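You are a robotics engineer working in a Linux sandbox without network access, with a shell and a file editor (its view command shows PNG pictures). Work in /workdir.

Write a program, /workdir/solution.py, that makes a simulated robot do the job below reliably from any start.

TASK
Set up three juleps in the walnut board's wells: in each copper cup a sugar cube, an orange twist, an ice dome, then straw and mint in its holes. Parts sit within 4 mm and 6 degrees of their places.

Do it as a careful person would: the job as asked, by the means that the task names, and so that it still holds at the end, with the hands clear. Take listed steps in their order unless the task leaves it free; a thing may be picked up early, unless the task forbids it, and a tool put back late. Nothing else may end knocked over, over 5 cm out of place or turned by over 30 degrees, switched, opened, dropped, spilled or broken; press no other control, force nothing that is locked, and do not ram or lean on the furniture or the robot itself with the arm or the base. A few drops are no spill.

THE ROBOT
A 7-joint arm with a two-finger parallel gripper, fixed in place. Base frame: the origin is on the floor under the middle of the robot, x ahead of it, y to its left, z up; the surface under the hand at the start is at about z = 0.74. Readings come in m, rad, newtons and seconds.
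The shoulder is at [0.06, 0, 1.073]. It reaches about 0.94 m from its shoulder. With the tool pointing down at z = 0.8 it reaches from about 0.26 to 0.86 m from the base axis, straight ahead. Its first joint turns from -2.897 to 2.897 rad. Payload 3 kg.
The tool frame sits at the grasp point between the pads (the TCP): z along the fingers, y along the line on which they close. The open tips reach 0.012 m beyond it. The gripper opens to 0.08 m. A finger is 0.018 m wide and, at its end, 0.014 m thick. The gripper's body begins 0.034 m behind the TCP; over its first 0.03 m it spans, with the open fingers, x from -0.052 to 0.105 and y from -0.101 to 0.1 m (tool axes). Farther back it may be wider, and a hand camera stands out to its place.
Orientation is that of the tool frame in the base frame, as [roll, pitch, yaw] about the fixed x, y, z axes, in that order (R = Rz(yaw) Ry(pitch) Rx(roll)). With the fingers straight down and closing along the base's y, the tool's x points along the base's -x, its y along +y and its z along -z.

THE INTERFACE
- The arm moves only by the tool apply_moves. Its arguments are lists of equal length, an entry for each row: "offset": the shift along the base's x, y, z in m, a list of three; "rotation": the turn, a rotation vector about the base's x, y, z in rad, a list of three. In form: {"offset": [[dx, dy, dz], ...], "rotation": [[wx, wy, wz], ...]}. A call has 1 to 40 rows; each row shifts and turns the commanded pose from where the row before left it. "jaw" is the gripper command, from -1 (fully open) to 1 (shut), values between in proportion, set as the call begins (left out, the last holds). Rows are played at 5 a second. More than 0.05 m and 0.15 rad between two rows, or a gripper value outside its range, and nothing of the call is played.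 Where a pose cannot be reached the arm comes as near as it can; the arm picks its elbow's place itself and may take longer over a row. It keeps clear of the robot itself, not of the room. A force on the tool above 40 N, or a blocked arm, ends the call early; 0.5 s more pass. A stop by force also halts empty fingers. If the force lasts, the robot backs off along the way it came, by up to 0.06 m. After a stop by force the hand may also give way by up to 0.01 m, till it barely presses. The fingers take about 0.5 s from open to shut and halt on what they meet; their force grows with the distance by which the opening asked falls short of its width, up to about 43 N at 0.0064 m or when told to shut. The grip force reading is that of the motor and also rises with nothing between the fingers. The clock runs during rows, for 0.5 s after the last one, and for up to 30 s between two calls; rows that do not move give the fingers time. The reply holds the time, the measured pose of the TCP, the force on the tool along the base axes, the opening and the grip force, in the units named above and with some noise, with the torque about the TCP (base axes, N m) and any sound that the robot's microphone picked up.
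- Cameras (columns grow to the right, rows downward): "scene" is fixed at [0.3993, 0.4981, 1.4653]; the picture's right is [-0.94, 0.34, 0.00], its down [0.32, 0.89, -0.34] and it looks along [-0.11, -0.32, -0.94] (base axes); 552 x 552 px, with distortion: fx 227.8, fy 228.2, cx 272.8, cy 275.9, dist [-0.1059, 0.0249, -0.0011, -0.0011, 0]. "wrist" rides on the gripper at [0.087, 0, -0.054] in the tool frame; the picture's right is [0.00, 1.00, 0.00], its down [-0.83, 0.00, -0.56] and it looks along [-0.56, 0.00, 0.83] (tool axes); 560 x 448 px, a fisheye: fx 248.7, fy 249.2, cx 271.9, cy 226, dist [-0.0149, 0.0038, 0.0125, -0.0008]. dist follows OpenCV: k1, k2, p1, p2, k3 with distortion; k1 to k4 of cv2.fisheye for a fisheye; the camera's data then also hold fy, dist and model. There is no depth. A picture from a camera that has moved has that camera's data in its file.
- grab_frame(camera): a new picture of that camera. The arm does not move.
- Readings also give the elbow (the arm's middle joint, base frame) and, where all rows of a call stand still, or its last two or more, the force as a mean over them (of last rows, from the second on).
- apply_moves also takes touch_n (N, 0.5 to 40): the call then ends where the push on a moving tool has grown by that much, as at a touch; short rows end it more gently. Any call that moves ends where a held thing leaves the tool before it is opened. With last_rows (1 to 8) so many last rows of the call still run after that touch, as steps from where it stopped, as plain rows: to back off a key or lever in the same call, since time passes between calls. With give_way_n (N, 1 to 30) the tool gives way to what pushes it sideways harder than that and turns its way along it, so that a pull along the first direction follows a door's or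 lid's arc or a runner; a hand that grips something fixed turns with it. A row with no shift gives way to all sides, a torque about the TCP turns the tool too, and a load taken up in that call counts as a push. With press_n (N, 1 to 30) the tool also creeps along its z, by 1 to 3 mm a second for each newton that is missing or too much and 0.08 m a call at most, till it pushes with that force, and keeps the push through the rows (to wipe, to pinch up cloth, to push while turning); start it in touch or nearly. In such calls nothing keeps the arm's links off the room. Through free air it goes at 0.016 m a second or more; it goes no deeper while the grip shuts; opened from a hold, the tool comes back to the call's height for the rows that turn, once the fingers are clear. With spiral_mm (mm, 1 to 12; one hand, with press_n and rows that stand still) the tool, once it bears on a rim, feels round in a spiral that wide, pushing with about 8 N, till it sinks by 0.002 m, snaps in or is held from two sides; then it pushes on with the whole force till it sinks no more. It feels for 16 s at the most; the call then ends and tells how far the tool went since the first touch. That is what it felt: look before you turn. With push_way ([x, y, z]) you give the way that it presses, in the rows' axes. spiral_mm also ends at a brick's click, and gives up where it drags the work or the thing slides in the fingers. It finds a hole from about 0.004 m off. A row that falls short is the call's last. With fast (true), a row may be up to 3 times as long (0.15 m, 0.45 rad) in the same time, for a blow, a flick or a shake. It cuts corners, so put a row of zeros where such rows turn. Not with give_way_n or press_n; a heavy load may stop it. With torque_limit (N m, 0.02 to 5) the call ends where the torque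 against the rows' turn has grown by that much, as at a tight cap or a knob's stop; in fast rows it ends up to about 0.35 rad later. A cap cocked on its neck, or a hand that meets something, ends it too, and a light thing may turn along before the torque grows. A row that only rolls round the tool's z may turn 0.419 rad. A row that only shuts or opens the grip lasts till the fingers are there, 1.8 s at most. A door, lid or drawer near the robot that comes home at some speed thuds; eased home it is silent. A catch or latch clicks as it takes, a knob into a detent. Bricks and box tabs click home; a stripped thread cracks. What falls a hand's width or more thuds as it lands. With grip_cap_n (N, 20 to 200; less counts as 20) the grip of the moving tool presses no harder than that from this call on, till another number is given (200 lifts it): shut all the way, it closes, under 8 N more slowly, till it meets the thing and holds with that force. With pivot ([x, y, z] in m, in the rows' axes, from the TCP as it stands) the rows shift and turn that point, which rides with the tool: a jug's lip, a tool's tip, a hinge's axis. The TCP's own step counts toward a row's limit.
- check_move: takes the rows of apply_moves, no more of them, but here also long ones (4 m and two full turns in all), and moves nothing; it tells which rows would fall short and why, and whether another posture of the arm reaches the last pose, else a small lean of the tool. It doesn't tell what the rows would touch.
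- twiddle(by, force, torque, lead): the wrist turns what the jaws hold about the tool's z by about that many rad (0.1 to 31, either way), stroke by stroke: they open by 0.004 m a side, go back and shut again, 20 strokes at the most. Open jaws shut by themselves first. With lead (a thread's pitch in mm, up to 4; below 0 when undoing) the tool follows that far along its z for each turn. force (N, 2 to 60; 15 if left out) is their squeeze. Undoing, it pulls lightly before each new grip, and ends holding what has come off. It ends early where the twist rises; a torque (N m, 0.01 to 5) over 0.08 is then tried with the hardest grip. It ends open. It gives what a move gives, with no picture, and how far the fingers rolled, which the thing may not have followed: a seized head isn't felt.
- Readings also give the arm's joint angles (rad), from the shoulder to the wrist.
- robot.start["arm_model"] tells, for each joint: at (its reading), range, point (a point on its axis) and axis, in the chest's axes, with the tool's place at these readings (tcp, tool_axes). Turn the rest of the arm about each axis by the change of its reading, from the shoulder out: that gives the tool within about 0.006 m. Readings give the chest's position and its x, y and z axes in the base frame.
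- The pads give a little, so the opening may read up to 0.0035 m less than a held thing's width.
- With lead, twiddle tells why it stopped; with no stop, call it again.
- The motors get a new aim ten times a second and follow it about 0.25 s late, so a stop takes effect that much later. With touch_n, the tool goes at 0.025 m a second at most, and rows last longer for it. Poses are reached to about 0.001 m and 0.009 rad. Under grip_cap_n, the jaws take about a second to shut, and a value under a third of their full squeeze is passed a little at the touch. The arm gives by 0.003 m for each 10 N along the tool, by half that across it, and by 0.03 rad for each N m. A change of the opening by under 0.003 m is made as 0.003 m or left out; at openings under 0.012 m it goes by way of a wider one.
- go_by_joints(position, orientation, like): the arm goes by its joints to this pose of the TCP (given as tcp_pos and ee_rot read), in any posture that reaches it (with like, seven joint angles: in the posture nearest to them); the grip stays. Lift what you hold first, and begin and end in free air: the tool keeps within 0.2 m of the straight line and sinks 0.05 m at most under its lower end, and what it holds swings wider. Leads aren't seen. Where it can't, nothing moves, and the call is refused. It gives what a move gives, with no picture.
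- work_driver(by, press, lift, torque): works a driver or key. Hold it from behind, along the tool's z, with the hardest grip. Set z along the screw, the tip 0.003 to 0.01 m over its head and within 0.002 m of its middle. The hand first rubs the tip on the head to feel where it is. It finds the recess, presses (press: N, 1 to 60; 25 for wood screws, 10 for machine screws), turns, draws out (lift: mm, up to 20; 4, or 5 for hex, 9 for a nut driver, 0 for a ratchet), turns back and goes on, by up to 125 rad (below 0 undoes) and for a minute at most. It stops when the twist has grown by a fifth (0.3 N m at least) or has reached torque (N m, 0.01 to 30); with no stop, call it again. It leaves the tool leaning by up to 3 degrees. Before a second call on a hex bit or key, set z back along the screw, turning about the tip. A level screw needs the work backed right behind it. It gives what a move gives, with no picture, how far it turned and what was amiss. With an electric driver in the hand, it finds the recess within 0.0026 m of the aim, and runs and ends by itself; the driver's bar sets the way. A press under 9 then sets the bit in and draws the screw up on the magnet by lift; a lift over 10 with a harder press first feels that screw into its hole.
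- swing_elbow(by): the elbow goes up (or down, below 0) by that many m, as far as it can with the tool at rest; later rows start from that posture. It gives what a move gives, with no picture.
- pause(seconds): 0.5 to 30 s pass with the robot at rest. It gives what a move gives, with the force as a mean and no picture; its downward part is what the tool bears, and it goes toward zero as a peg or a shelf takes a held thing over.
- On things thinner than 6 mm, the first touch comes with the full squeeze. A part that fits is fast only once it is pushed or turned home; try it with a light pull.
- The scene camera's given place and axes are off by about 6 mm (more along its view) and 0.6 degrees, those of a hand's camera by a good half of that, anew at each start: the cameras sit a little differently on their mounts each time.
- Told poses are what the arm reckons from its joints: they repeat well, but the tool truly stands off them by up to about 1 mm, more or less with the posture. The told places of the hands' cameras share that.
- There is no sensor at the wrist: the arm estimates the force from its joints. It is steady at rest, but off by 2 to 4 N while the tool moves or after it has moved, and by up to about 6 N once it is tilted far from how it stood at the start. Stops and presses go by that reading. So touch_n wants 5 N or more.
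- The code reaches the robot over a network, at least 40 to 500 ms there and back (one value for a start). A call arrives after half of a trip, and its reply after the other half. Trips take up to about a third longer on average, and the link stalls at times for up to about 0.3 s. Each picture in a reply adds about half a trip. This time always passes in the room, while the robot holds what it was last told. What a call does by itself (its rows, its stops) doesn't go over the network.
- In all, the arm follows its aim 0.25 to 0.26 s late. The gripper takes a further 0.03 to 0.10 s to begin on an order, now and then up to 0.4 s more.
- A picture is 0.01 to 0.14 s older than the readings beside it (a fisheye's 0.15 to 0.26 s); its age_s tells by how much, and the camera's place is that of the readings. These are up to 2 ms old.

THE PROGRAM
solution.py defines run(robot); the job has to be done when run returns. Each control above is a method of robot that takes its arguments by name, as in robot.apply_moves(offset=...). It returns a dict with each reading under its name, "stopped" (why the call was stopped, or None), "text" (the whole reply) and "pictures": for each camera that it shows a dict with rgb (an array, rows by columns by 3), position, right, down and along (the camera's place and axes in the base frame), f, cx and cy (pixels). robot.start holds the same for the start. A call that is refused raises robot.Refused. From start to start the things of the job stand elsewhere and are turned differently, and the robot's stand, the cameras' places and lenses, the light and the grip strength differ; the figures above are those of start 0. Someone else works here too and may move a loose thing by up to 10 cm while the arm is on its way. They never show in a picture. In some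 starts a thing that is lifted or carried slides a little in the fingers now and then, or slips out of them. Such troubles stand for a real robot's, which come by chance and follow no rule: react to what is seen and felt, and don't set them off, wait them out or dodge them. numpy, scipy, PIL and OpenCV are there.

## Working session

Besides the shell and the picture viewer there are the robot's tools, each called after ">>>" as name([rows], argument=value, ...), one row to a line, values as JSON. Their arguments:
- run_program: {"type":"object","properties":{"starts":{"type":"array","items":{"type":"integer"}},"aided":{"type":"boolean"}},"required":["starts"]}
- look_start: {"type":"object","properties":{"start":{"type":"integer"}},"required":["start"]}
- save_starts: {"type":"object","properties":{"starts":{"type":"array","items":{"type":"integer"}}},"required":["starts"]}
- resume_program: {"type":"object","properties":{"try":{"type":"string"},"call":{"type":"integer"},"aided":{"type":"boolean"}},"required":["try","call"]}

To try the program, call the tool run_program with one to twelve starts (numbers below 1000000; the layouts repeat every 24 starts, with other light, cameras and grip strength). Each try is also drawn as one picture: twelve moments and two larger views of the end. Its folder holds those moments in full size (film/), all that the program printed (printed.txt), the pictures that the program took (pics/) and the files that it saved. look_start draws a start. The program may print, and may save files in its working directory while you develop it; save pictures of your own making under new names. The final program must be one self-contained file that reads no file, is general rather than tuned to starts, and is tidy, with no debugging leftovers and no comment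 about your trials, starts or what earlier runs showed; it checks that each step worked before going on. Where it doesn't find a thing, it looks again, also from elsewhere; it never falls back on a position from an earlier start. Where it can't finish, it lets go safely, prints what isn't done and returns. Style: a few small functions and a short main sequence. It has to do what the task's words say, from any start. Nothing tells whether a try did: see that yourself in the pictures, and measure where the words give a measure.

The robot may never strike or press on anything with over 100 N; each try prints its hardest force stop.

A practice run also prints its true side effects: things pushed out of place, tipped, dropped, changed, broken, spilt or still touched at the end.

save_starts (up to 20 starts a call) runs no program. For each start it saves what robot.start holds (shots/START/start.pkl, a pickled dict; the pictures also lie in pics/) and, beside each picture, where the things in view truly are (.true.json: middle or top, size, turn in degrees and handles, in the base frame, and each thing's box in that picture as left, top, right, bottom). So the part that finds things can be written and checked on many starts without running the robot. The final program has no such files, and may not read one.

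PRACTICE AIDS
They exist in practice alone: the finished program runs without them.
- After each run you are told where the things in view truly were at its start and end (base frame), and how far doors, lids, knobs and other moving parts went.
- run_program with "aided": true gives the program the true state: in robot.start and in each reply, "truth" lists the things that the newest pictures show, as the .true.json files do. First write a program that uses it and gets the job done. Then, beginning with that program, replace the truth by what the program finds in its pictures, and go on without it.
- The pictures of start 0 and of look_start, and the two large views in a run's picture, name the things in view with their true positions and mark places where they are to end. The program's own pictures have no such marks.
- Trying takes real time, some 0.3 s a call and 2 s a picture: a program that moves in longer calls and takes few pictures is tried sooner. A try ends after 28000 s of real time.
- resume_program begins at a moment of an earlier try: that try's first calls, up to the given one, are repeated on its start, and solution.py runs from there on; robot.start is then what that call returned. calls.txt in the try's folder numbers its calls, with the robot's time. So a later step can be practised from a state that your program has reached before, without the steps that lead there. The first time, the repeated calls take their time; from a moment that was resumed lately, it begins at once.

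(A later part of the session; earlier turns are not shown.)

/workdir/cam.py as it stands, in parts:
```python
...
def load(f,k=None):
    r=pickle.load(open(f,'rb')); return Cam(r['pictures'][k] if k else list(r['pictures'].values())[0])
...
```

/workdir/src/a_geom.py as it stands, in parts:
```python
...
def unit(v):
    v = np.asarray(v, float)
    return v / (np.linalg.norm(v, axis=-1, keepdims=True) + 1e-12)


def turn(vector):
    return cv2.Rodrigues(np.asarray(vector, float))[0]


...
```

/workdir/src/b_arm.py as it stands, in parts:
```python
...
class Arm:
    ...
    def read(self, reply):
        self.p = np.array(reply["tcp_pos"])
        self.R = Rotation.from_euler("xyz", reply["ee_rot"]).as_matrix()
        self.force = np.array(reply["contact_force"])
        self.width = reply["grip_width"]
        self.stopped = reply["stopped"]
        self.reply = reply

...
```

```bash
cd /workdir; mkdir -p data; for s in $(seq 24 47); do cp runs/*_start$s/survey.pkl data/s$((s-24)).pkl; done
cat > src/c_pic.py <<'EOF'


# ------------------------------------------------------------------ pictures

class Picture:
    """A picture of the hand camera, with the mapping between its pixels and the room."""

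    def __init__(self, data, tool, width, mount):
        self.rgb = np.asarray(data["rgb"], np.float32)
        self.tool, self.width = tool, width
        self.told_place = np.array(data["position"], float)
        self.told_axes = Rotation.from_matrix([data["right"], data["down"], data["along"]]).as_matrix()
        self.K = np.array([[data["f"], 0, data["cx"]], [0, data["fy"], data["cy"]], [0, 0, 1.0]])
        self.dist = np.array(data["dist"], float)
        self.remount(mount)
        self.free = self.free_pixels()

    def remount(self, mount):
        """Applies the camera's measured offset from its told place: a turn and a shift in its own axes."""
        self.axes = turn(mount[:3]) @ self.told_axes
        self.place = self.told_place + mount[3:] @ self.told_axes

    def pixels(self, points):
        v = (points - self.place) @ self.axes.T
        r = np.hypot(v[..., 0], v[..., 1]) + 1e-9
        a = np.arctan2(r, v[..., 2])
        a2, k = a * a, self.dist
        scale = a * (1 + a2 * (k[0] + a2 * (k[1] + a2 * (k[2] + a2 * k[3])))) / r
        scale = np.where(a < 1.4, scale, 10 / r)
        return v[..., :2] * scale[..., None] * self.K.diagonal()[:2] + self.K[:2, 2]

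    def own_rays(self, pixels):
        flat = cv2.fisheye.undistortPoints(np.array(pixels, float).reshape(-1, 1, 2), self.K, self.dist)
        return unit(np.c_[flat.reshape(-1, 2), np.ones(len(flat))]).reshape(np.shape(pixels)[:-1] + (3,))

    def rays(self, pixels):
        return self.own_rays(pixels) @ self.axes

    def on_level(self, pixels, z):
        rays = self.rays(pixels)
        return self.place + rays * (z - self.place[2]) / np.minimum(rays[..., 2:], -1e-3)

    def from_tool(self, points):
        return self.tool[0] + np.asarray(points) @ self.tool[1].T

    def cover(self, mask, points):
        """Clears the pixels behind a convex body."""
        outline = cv2.convexHull(np.round(self.pixels(np.asarray(points))).astype(np.int32))
        cv2.fillConvexPoly(mask, outline, 0)

    def free_pixels(self):
        """The pixels that show the room: inside the lens circle and not hidden by the hand."""
        rows, columns = np.indices(self.rgb.shape[:2])
        radius = np.hypot(columns - self.K[0, 2], rows - self.K[1, 2])
        mask = (radius < 1.08 * self.K[0, 0]).astype(np.uint8)
        edge = self.pixels(self.from_tool([[0.021, y, -0.030] for y in np.linspace(-0.14, 0.14, 29)]))
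        mask[rows > np.interp(columns, edge[:, 0], edge[:, 1])] = 0
        for side in (-1, 1):
            for part in ([(0.014, -0.002, 0.016), (-0.012, -0.002, 0.018)],
                         [(-0.004, -0.002, 0.016), (-0.024, 0.002, 0.028), (-0.036, 0.002, 0.028)]):
                self.cover(mask, self.from_tool([[x, side * (self.width / 2 + y), z] for z, *ys in part
                                                 for y in ys for x in (-0.012, 0.012)]))
        mask[[0, -1]] = mask[:, [0, -1]] = 0
        return mask

    def sample(self, image, points):
        """The values of one of this picture's layers where the points show."""
        return self.at(image, self.pixels(points))

    @staticmethod
    def at(image, pixels):
        flat = pixels.reshape(-1, 2).astype(np.float32)
        padded = np.resize(flat, (-(-len(flat) // 256), 256, 2))
        values = cv2.remap(image, padded, None, cv2.INTER_LINEAR)
        return values.reshape((-1,) + image.shape[2:])[:len(flat)].reshape(pixels.shape[:-1] + image.shape[2:])


class Grid:
    """Square cells over a patch of the counter."""

    def __init__(self, middle, reach, cell):
        self.cell = cell
        self.size = 2 * int(round(reach / cell)) + 1
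        self.corner = np.array(middle[:2]) - cell * (self.size // 2)

    def points(self, z):
        rows, columns = np.indices((self.size, self.size))
        return self.place(np.stack([columns, rows], -1), z)

    def place(self, cells, z):
        flat = self.corner + np.asarray(cells) * self.cell
        return np.concatenate([flat, np.broadcast_to(z, flat.shape[:-1])[..., None]], -1)

    def cells(self, points):
        return (np.asarray(points)[..., :2] - self.corner) / self.cell
EOF
cat > src/d_cal.py <<'EOF'


def matched_pixels(pictures):
    """Pixel pairs that show the same spot in two pictures, as (first, second, pixels, pixels)."""
    sift, features, pairs = cv2.SIFT_create(1500, contrastThreshold=0.015), [], []
    for picture in pictures:
        grid = Grid(picture.on_level(picture.K[:2, 2], COUNTER), 0.42, 0.0012)
        pixels = picture.pixels(grid.points(COUNTER))
        gray = np.uint8(picture.at(picture.rgb.mean(2), pixels))
        mask = cv2.erode(picture.at(picture.free, pixels), np.ones((11, 11)))
        keys, codes = sift.detectAndCompute(gray, mask)
        spots = grid.place(np.reshape([key.pt for key in keys], (-1, 2)) - 0.25, COUNTER)
        features.append((picture.pixels(spots), codes))
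    for i, j in zip(*np.triu_indices(len(pictures), 1)):
        if min(len(features[i][0]), len(features[j][0])) > 10:
            matches = cv2.BFMatcher().knnMatch(features[i][1], features[j][1], 2)
            good = np.array([(a.queryIdx, a.trainIdx) for a, b in matches if a.distance < 0.7 * b.distance])
            if len(good) > 10 and np.linalg.norm(pictures[i].place - pictures[j].place) > 0.05:
                pairs.append((pictures[i], pictures[j], features[i][0][good[:, 0]], features[j][0][good[:, 1]]))
    return pairs


def crossing(place_a, rays_a, place_b, rays_b):
    """Where pairs of rays pass each other, and how far apart, as an angle."""
    normal = np.cross(rays_a, rays_b)
    square = (normal ** 2).sum(-1) + 1e-9
    along_a = (np.cross(place_b - place_a, rays_b) * normal).sum(-1) / square
    along_b = (np.cross(place_b - place_a, rays_a) * normal).sum(-1) / square
    points = (place_a + along_a[..., None] * rays_a + place_b + along_b[..., None] * rays_b) / 2
    return points, ((place_b - place_a) * normal).sum(-1) / np.sqrt(square) / np.hypot(along_a, along_b)
EOF
cat > dev.py <<'EOF'
import glob,pickle,time,sys
exec(''.join(open(f).read() for f in sorted(glob.glob('/workdir/src/*.py'))))
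COUNTER=0.74
def loadset(s,mount=None):
    d=pickle.load(open(f'/workdir/data/s{s}.pkl','rb'))
    if mount is None:
        try: mount=pickle.load(open('/workdir/data/mounts.pkl','rb'))[s]
        except Exception: mount=np.zeros(6)
    P=[Picture(v['pic'],(v['p'],v['R']),v['width'],mount) for v in d['views']]
    return P,d
def truth(d,name): return [t for t in d['truth'] if name in t['name']]
def save(f,im): cv2.imwrite('/workdir/v/'+f,np.clip(im,0,255).astype(np.uint8)[...,::-1] if im.ndim==3 else np.clip(im,0,255).astype(np.uint8))
def tile(ims,cols):
    ims=list(ims)
    while len(ims)%cols: ims.append(np.zeros_like(ims[0]))
    return np.vstack([np.hstack(ims[i:i+cols]) for i in range(0,len(ims),cols)])
EOF
cat > t1.py <<'EOF'
from dev import *
out={}
for s in range(24):
    P,d=loadset(s,np.zeros(6)); t=time.time()
    pairs=matched_pixels(P)
    pr=[(a,b,a.own_rays(u),b.own_rays(v)) for a,b,u,v in pairs]
    def cr(m):
        for p in P: p.remount(m)
        o=[crossing(a.place,u@a.axes,b.place,v@b.axes) for a,b,u,v in pr]
        return np.vstack([x[0] for x in o]),np.concatenate([x[1] for x in o])
    X,e=cr(np.zeros(6)); ok=(abs(e)<0.04)&(X[:,2]>0.7)&(X[:,2]<1.02)
    r=least_squares(lambda m:np.r_[cr(m)[1][ok]*250,m[:3]/0.02,m[3:]/0.01],np.zeros(6),loss='cauchy',f_scale=0.4,x_scale=0.001)
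    X,e=cr(r.x); g=ok&(abs(e)<0.002); z=X[g,2]; h,b=np.histogram(z,np.arange(0.725,0.755,0.001)); z0=b[np.argmax(ndimage.gaussian_filter1d(h*1.,1))]+.0005
    z0=np.median(z[abs(z-z0)<0.003])
    print(s,len(e),ok.sum(),g.sum(),'res %.2f'%(np.median(abs(e[ok]))*250),np.round(np.degrees(r.x[:3]),2),np.round(r.x[3:]*1e3,1),'z %.4f'%z0,(abs(z-z0)<0.002).sum(),'%.1fs'%(time.time()-t))
    out[s]=r.x
pickle.dump(out,open('data/mounts.pkl','wb'))
p=P[4]; save('a.png',p.rgb*(0.5+0.5*p.free[...,None]))
EOF
python3 t1.py
```

```text
0 2376 1116 781 res 0.25 [-0.05 -0.03  0.14] [0.3 4.3 4. ] z 0.7447 163 2.6s
1 2999 1762 1317 res 0.24 [ 0.12 -0.08 -0.21] [-1.2 -1.  -0.4] z 0.7402 359 2.4s
2 2305 1257 850 res 0.28 [-0.17 -0.03  0.12] [ 2.  -1.9  7.4] z 0.7402 151 2.5s
3 3127 1927 1467 res 0.21 [ 0.05  0.12 -0.13] [ 2.2  0.7 -0.6] z 0.7411 429 2.5s
4 3138 1953 1486 res 0.22 [ 0.02  0.03 -0.01] [-4.   1.7  1.8] z 0.7396 488 2.6s
5 2573 1430 1025 res 0.24 [ 0.01  0.04 -0.14] [ 3.5 -0.2  3.8] z 0.7410 261 2.4s
6 2988 2077 1688 res 0.18 [ 0.1  -0.13  0.07] [ 2.2  5.  -7.3] z 0.7440 998 2.3s
7 2802 1549 1148 res 0.22 [ 0.22 -0.21 -0.  ] [ 2.1 -0.1 -4. ] z 0.7422 296 2.3s
8 2845 2046 1604 res 0.23 [-0.04 -0.2   0.12] [4.6 2.9 3.8] z 0.7408 776 2.0s
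9 3229 2219 1728 res 0.23 [0.15 0.27 0.06] [ 1.4 -2.6  4.7] z 0.7414 819 2.2s
10 2330 1047 697 res 0.26 [-0.2  -0.04 -0.45] [0.2 1.2 1. ] z 0.7411 99 2.4s
11 2855 1469 1031 res 0.27 [ 0.21 -0.12 -0.22] [2.3 1.2 0.5] z 0.7405 82 2.6s
12 2617 1591 1087 res 0.29 [ 0.19 -0.23 -0.08] [ 1.3 -0.6  0.7] z 0.7405 247 2.3s
13 2845 1868 1405 res 0.23 [-0.17  0.05  0.22] [ 2.3 -1.7 -1.5] z 0.7405 630 2.3s
14 3106 1898 1394 res 0.24 [-0.11  0.01  0.01] [-0.2 -2.  -4.2] z 0.7409 469 2.5s
15 2676 1428 992 res 0.27 [0.31 0.06 0.14] [-2.6 -0.5 -1.1] z 0.7412 189 2.5s
16 3122 1904 1468 res 0.20 [-0.14 -0.33 -0.21] [-1.2  0.6  0.5] z 0.7413 653 2.4s
17 2582 1331 927 res 0.26 [0.09 0.32 0.08] [0.7 3.1 3.9] z 0.7411 192 2.6s
18 2334 1497 1134 res 0.23 [ 0.    0.01 -0.08] [-0.3 -1.8 -0.7] z 0.7409 390 1.9s
19 2726 1628 1071 res 0.33 [ 0.23 -0.05 -0.01] [-2.  -0.5  1.3] z 0.7407 339 2.4s
20 3085 2104 1630 res 0.21 [ 0.16 -0.06  0.14] [-1.4  1.5 -6. ] z 0.7405 720 2.2s
21 2964 1580 1143 res 0.22 [ 0.16 -0.11  0.24] [ 4.3  0.9 -0.7] z 0.7410 183 2.8s
22 2744 1476 1050 res 0.26 [ 0.26  0.07 -0.15] [ 1.7  1.6 -5.2] z 0.7408 228 2.8s
23 2882 1898 1430 res 0.23 [ 0.14 -0.03 -0.04] [ 2.  -2.9 -1.6] z 0.7422 656 2.4s
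```

View /workdir/v/a.png

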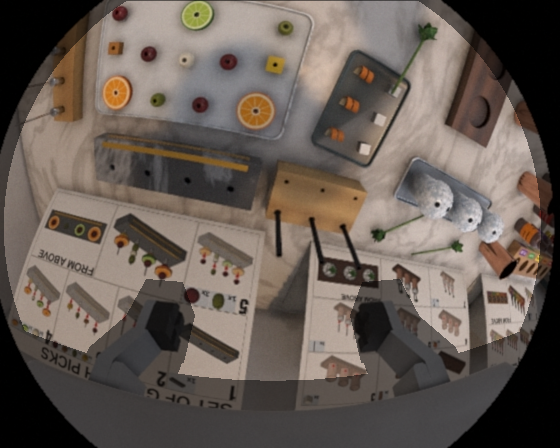

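```bash
cd /workdir; cat > t2.py <<'EOF'
from dev import *
ims=[]
for s in range(24):
    P,d=loadset(s); p=P[0]
    med=np.median([q.rgb for q in P],0).astype(np.float32)
    row=[]
    for side in (-1,1):
        y,z=np.meshgrid(side*0.046+np.arange(-0.011,0.011,0.0001),np.arange(0.016,-0.012,-0.0001))
        im=p.sample(med,p.from_tool(np.stack([0*y+0.009,y,z],-1))).copy()
        x=int(round((side*0.04-(side*0.046-0.011))/0.0001)); im[:,x]=[0,255,0]; im[60]=[0,255,0]
        row.append(im)
    ims.append(np.hstack(row))
save('a.png',tile(ims[:16],4))
EOF
python3 t2.py
```

```text
(no output)
```

View /workdir/v/a.png

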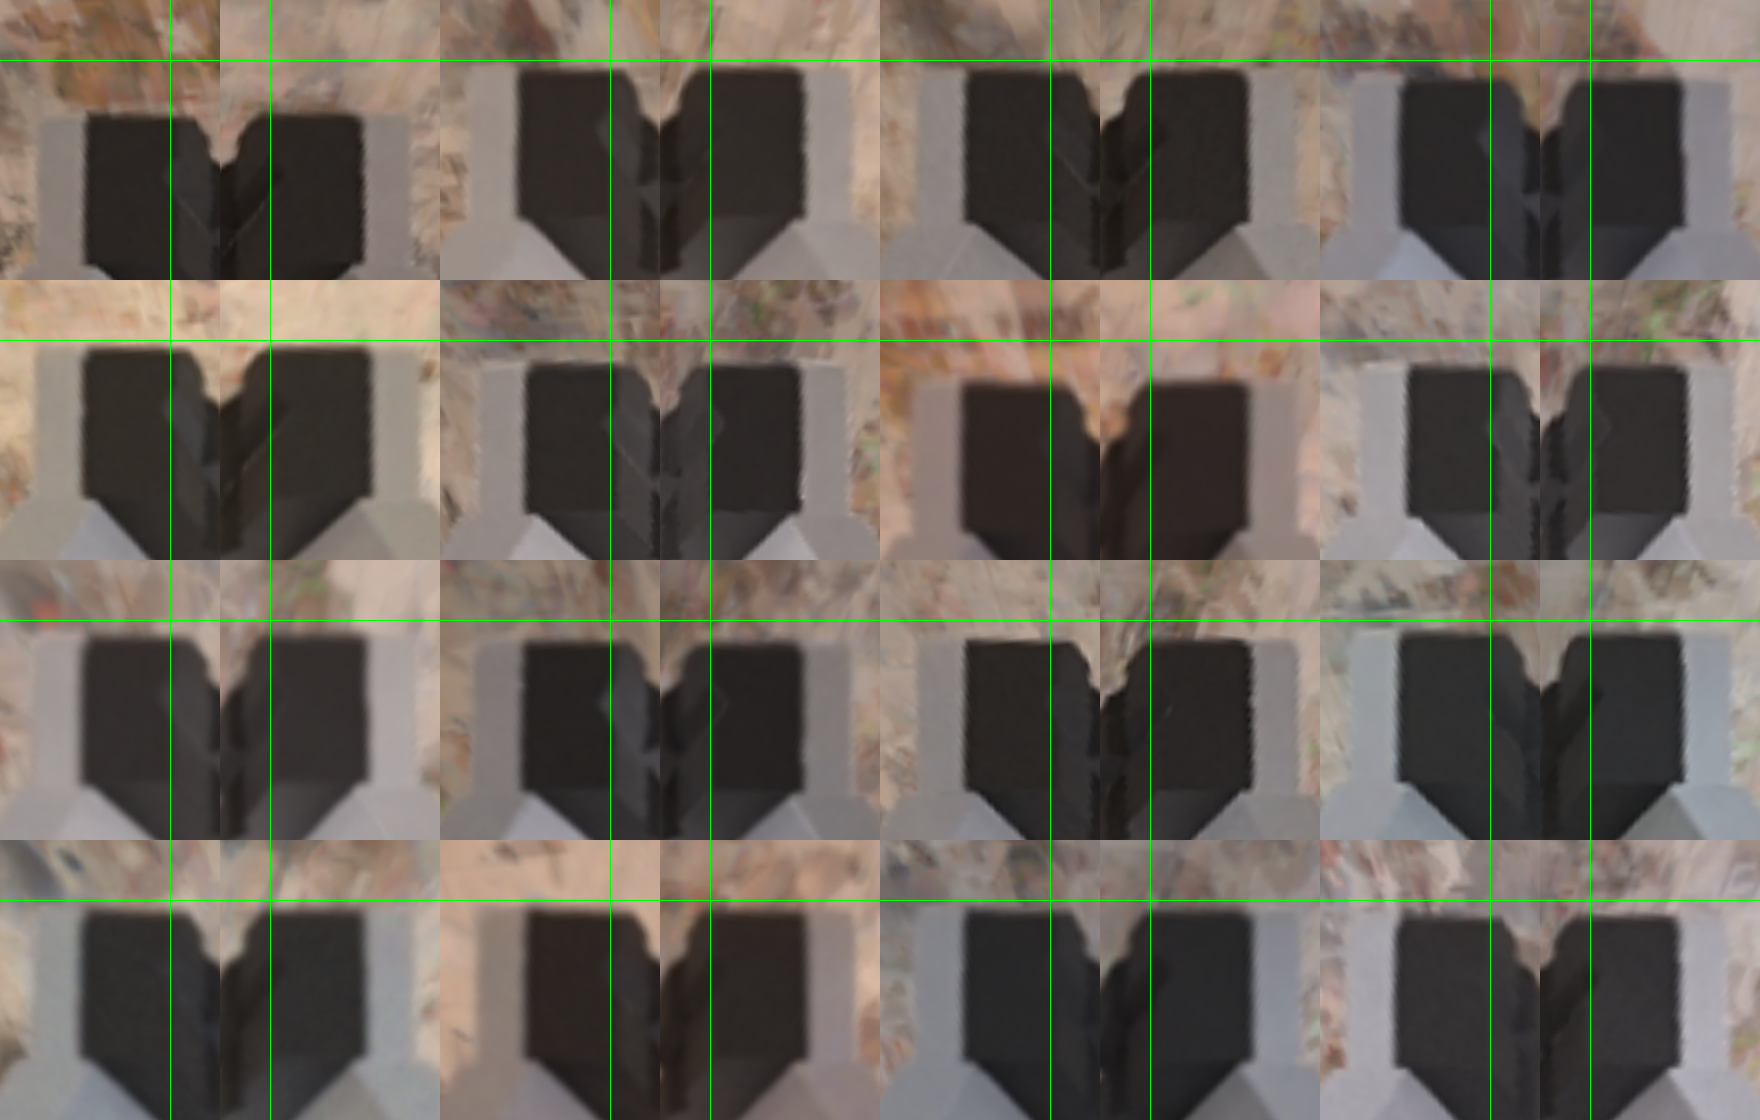

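```bash
cd /workdir; cat >> src/d_cal.py <<'EOF'


def step_edge(profile):
    """Where a profile rises most steeply, in samples."""
    slope = ndimage.gaussian_filter1d(profile, 3.0, order=1)
    return float(np.argmax(slope))


def pad_marks(pictures):
    """Pixels on the outer edge and on the tip of each finger's dark pad."""
    picture = pictures[0]
    image = np.percentile([p.rgb.mean(2) for p in pictures], 70, axis=0).astype(np.float32)
    span, marks = np.arange(-0.007, 0.007, 0.0001), []
    for side in (-1, 1):
        y, z = np.meshgrid(picture.width / 2 + PAD[1] + span, PAD[2] + span)
        spots = picture.pixels(picture.from_tool(np.stack([0 * y + PAD[0], side * y, z], -1)))
        patch = picture.at(image, spots)
        outer = step_edge(patch[10:45].mean(0))
        inside = max(int(outer) - 35, 15)
        tip = step_edge(patch[:, inside - 15:inside + 15].mean(1))
        marks.append((side, spots[30, int(outer)], spots[int(tip), inside]))
    return marks


def calibrate(pictures):
    """The camera's offset on its mount, from spots seen in several pictures and from the finger pads."""
    pairs = [(a, a.own_rays(u), b, b.own_rays(v)) for a, b, u, v in matched_pixels(pictures)]
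    first, marks = pictures[0], pad_marks(pictures)

    def meetings(mount):
        for picture in pictures:
            picture.remount(mount)
        found = [crossing(a.place, u @ a.axes, b.place, v @ b.axes) for a, u, b, v in pairs]
        return np.vstack([f[0] for f in found]), np.concatenate([f[1] for f in found])

    def on_pad(pixel):
        lens, ray = (first.place - first.tool[0]) @ first.tool[1], first.rays(pixel) @ first.tool[1]
        return lens + ray * (PAD[0] - lens[0]) / ray[0]

    def misfit(mount):
        gaps = meetings(mount)[1][likely]
        pads = [(side * on_pad(outer)[1] - first.width / 2 - PAD[1], on_pad(tip)[2] - PAD[2])
                for side, outer, tip in marks]
        return np.r_[250 * gaps, np.repeat(1000 * np.ravel(pads), WEIGHT), mount / 0.02]

    points, gaps = meetings(np.zeros(6))
    likely = (np.abs(gaps) < 0.04) & (np.abs(points[:, 2] - COUNTER - 0.12) < 0.16)
    mount = least_squares(misfit, np.zeros(6), loss="cauchy", f_scale=0.4, x_scale=0.001).x
    points, gaps = meetings(mount)
    if DEBUG: DEBUG.append([(side * on_pad(outer)[1] - first.width / 2, on_pad(tip)[2]) for side, outer, tip in marks])
    return mount, points[likely & (np.abs(gaps) < 0.002)]
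EOF
cat > t1.py <<'EOF'
import dev
from dev import *
dev.PAD=(0.009,0.0086,0.0088); dev.WEIGHT=int(sys.argv[1]); dev.DEBUG=[0]
out={};Z=[];L=[]
for s in range(24):
    P,d=loadset(s,np.zeros(6)); t=time.time()
    L+=[np.r_[(p.told_place-p.tool[0])@p.tool[1],p.told_axes[2]@p.tool[1]] for p in P]
    m,X=calibrate(P)
    z=X[:,2]; h,b=np.histogram(z,np.arange(0.725,0.755,0.001)); z0=b[np.argmax(ndimage.gaussian_filter1d(h*1.,1))]+.0005
    z0=np.median(z[abs(z-z0)<0.003]); Z.append(z0)
    print(s,np.round(np.degrees(m[:3]),2),np.round(m[3:]*1e3,1),'z %.4f'%z0,np.round(np.ravel(dev.DEBUG[-1])*1e3,1))
    out[s]=m
print(np.mean(Z),np.std(Z),np.mean(list(out.values()),0)); print(np.mean(L,0),np.std(L,0))
pickle.dump(out,open('data/mounts.pkl','wb'))
EOF
python3 t1.py 0
```

```text
0 [-0.05 -0.03  0.14] [0.3 4.3 4. ] z 0.7447 [8.5 4.6 9.4 4.7]
1 [ 0.12 -0.08 -0.21] [-1.2 -1.  -0.4] z 0.7402 [9.2 9.1 9.4 9.3]
2 [-0.17 -0.03  0.12] [ 2.  -2.   7.4] z 0.7402 [8.3 9.1 9.6 9.2]
3 [ 0.05  0.12 -0.13] [ 2.2  0.7 -0.6] z 0.7411 [9.2 8.3 9.2 8.3]
4 [ 0.02  0.03 -0.01] [-4.   1.7  1.8] z 0.7396 [8.8 9.3 9.4 9.4]
5 [ 0.01  0.04 -0.14] [ 3.5 -0.2  3.8] z 0.7409 [8.4 7.8 9.  7.6]
6 [ 0.1  -0.13  0.07] [ 2.2  5.  -7.4] z 0.7440 [9.1 5.8 9.7 5.9]
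7 [ 0.22 -0.21 -0.  ] [ 2.1 -0.1 -4. ] z 0.7422 [8.3 7.5 9.8 7.6]
8 [-0.04 -0.2   0.12] [4.6 2.9 3.8] z 0.7408 [-3.4  3.4  9.5  8.7]
9 [0.15 0.27 0.06] [ 1.4 -2.6  4.7] z 0.7414 [8.7 7.9 8.9 8. ]
10 [-0.21 -0.04 -0.45] [0.2 1.2 1. ] z 0.7411 [ 8.6  8.  10.1  8.2]
11 [ 0.21 -0.12 -0.22] [2.3 1.2 0.5] z 0.7405 [9.3 9.  9.4 8.9]
12 [ 0.19 -0.22 -0.08] [ 1.3 -0.6  0.7] z 0.7405 [9.  9.1 9.5 9.1]
13 [-0.17  0.05  0.22] [ 2.3 -1.7 -1.5] z 0.7405 [8.5 9.  9.7 9.1]
14 [-0.11  0.01  0.01] [-0.2 -2.  -4.2] z 0.7409 [ 8.7  9.  10.2  9. ]
15 [0.31 0.06 0.14] [-2.6 -0.5 -1.1] z 0.7412 [9.6 8.6 9.  8.6]
16 [-0.14 -0.33 -0.21] [-1.2  0.6  0.5] z 0.7413 [ 9.   8.6 10.2  8.5]
17 [0.09 0.32 0.08] [0.7 3.1 3.9] z 0.7411 [8.4 7.9 9.5 8.1]
18 [ 0.    0.01 -0.08] [-0.3 -1.8 -0.7] z 0.7409 [8.8 8.2 9.  8.5]
19 [ 0.23 -0.05 -0.01] [-2.1 -0.5  1.3] z 0.7406 [ 8.3  8.7 10.3  9. ]
20 [ 0.16 -0.06  0.14] [-1.4  1.5 -6. ] z 0.7405 [9.2 8.3 9.1 8.6]
21 [ 0.16 -0.11  0.24] [ 4.3  0.9 -0.7] z 0.7412 [ 8.5  8.4 10.   8.4]
22 [ 0.26  0.07 -0.15] [ 1.7  1.6 -5.2] z 0.7408 [9.3 8.4 9.3 8.6]
23 [ 0.14 -0.03 -0.04] [ 2.  -2.9 -1.6] z 0.7422 [8.6 7.6 9.5 7.8]
0.7411857916897183 0.0011047836027185047 [ 1.12179455e-03 -4.84894230e-04 -2.71626334e-04  8.35640402e-04
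  3.66207604e-04 -4.97685873e-06]
[ 8.66882610e-02 -3.64000500e-06 -5.41335414e-02 -5.62464157e-01
  1.50516875e-05  8.26820465e-01] [0.00024639 0.0002374  0.00018612 0.00078541 0.00104321 0.00053419]
```

```bash
cd /workdir; ls; cat src/a_geom.py src/b_arm.py
```

```text
base.py
cam.py
data
dev.py
pics
runs
shots
solution.py
src
start0
t1.py
t2.py
tools_show.py
v
vw.py
import cv2
import numpy as np
from scipy import ndimage
from scipy.optimize import least_squares
from scipy.spatial import cKDTree
from scipy.spatial.transform import Rotation

UP = np.array([0.0, 0.0, 1.0])
TOOL_DOWN = np.diag([-1.0, 1.0, -1.0])
LENS = np.array([0.087, 0.0, -0.054])      # the hand camera's nominal place in the tool frame


# ------------------------------------------------------------------ geometry

def unit(v):
    v = np.asarray(v, float)
    return v / (np.linalg.norm(v, axis=-1, keepdims=True) + 1e-12)


def turn(vector):
    return cv2.Rodrigues(np.asarray(vector, float))[0]


def turn_vector(matrix):
    return Rotation.from_matrix(matrix).as_rotvec()


def wrap(angle, period=2 * np.pi):
    return (angle + period / 2) % period - period / 2


def heading(angle):
    return np.array([np.cos(angle), np.sin(angle), 0.0])


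def bearing(v):
    return np.arctan2(v[1], v[0])


def at_height(p, z):
    return np.array([p[0], p[1], z])


def apart(a, b):
    """Distance between two places, seen from above."""
    return np.hypot(a[0] - b[0], a[1] - b[1])


def facing(yaw, tilt=0.0):
    """Tool axes with the fingers down, the camera looking along yaw, and the fingers tilted that way."""
    return turn(yaw * UP) @ turn([0.0, -tilt, 0.0]) @ TOOL_DOWN


def swing(a, b):
    """The shortest rotation vector that turns direction a into direction b."""
    axis = np.cross(a, b)
    return unit(axis) * np.arctan2(np.linalg.norm(axis), np.dot(a, b))


# ------------------------------------------------------------------ the arm

class Kinematics:
    """The arm's joints, to tell beforehand which poses it can reach."""

    def __init__(self, start):
        model = start["arm_model"]
        chest = np.array(start["chest position"])
        self.zero = np.array(model["at"])
        self.limits = np.array(model["range"])
        self.points = np.array(model["point"]) + chest
        self.axes = unit(model["axis"])
        self.tcp = np.array(model["tcp"]) + chest
        self.tool = Rotation.from_euler("xyz", start["ee_rot"]).as_matrix()
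        self.shoulder = self.points[0]

    def forward(self, q):
        R, t, points, axes = np.eye(3), np.zeros(3), [], []
        for point, axis, angle in zip(self.points, self.axes, q - self.zero):
            points.append(R @ point + t)
            axes.append(R @ axis)
            R = R @ turn(axis * angle)
            t = points[-1] - R @ point
        return R @ self.tcp + t, R @ self.tool, np.array(points), np.array(axes)

    def azimuth(self, p):
        return bearing(p - self.shoulder)

    def split(self, p, R):
        """A tool orientation as its lean from straight down and a yaw within the last joint's range."""
        lean = swing(-UP, R[:, 2])
        yaw = bearing(-(turn(-lean) @ R)[:, 0])
        middle = self.azimuth(p) - self.limits[6].mean()
        return lean, middle + wrap(yaw - middle)

    def solve(self, p, R, margin=0.1):
        """Elbow-up joint angles for a pose, or None where it lies out of easy reach."""
        low, high = self.limits[:, 0] + margin, self.limits[:, 1] - margin
        low[3] = 0.62
        low[2], high[2] = -0.8, 0.8
        azimuth = self.azimuth(p)
        q = np.array([azimuth, 0.4, 0.0, 1.9, 0.0, 0.8, azimuth - self.split(p, R)[1]])
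        for _ in range(60):
            q = np.clip(q, low, high)
            here, axes_now, points, axes = self.forward(q)
            error = np.r_[p - here, 0.3 * turn_vector(R @ axes_now.T)]
            if np.linalg.norm(error) < 5e-4:
                return q
            J = np.vstack([np.cross(axes, here - points).T, 0.3 * axes.T])
            step = J.T @ np.linalg.solve(J @ J.T + 2e-4 * np.eye(6), error)
            J[:, ((q <= low) & (step < 0)) | ((q >= high) & (step > 0))] = 0.0
            step = J.T @ np.linalg.solve(J @ J.T + 2e-4 * np.eye(6), error)
            q = q + step * min(1.0, 0.4 / (np.abs(step).max() + 1e-9))
        return None


class Arm:
    """Moves the tool to absolute poses and keeps the newest readings."""

    def __init__(self, robot):
        self.robot = robot
        self.joints = Kinematics(robot.start)
        self.read(robot.start)
        self.aim = self.p, self.R

    def read(self, reply):
        self.p = np.array(reply["tcp_pos"])
        self.R = Rotation.from_euler("xyz", reply["ee_rot"]).as_matrix()
        self.force = np.array(reply["contact_force"])
        self.width = reply["grip_width"]
        self.stopped = reply["stopped"]
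        self.reply = reply

    def steps(self, start, end, stride):
        """Poses from start to end, near enough to each other to be rows."""
        (p0, R0), (p1, R1) = start, end
        (lean0, yaw0), (lean1, yaw1) = self.joints.split(p0, R0), self.joints.split(p1, R1)
        angle = np.linalg.norm(lean1 - lean0) + abs(yaw1 - yaw0)
        count = int(np.ceil(max(np.linalg.norm(p1 - p0) / stride, angle / 0.14, 1)))
        return [(p0 + (p1 - p0) * s, turn(lean0 + (lean1 - lean0) * s) @ facing(yaw0 + (yaw1 - yaw0) * s))
                for s in np.arange(1, count + 1) / count]

    def move(self, *poses, stride=0.04, **options):
        """Goes through the poses; tells whether the last one was reached."""
        path = [self.aim]
        for pose in poses:
            path += self.steps(path[-1], pose, stride)
        for first in range(0, len(path) - 1, 40):
            part = path[first:first + 41]
            self.read(self.robot.apply_moves(
                offset=[(b[0] - a[0]).tolist() for a, b in zip(part, part[1:])],
                rotation=[turn_vector(b[1] @ a[1].T).tolist() for a, b in zip(part, part[1:])], **options))
            self.aim = part[-1]
            if self.stopped or np.linalg.norm(self.p - self.aim[0]) > 0.008:
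                self.aim = self.p, self.R
                return False
        return True
```

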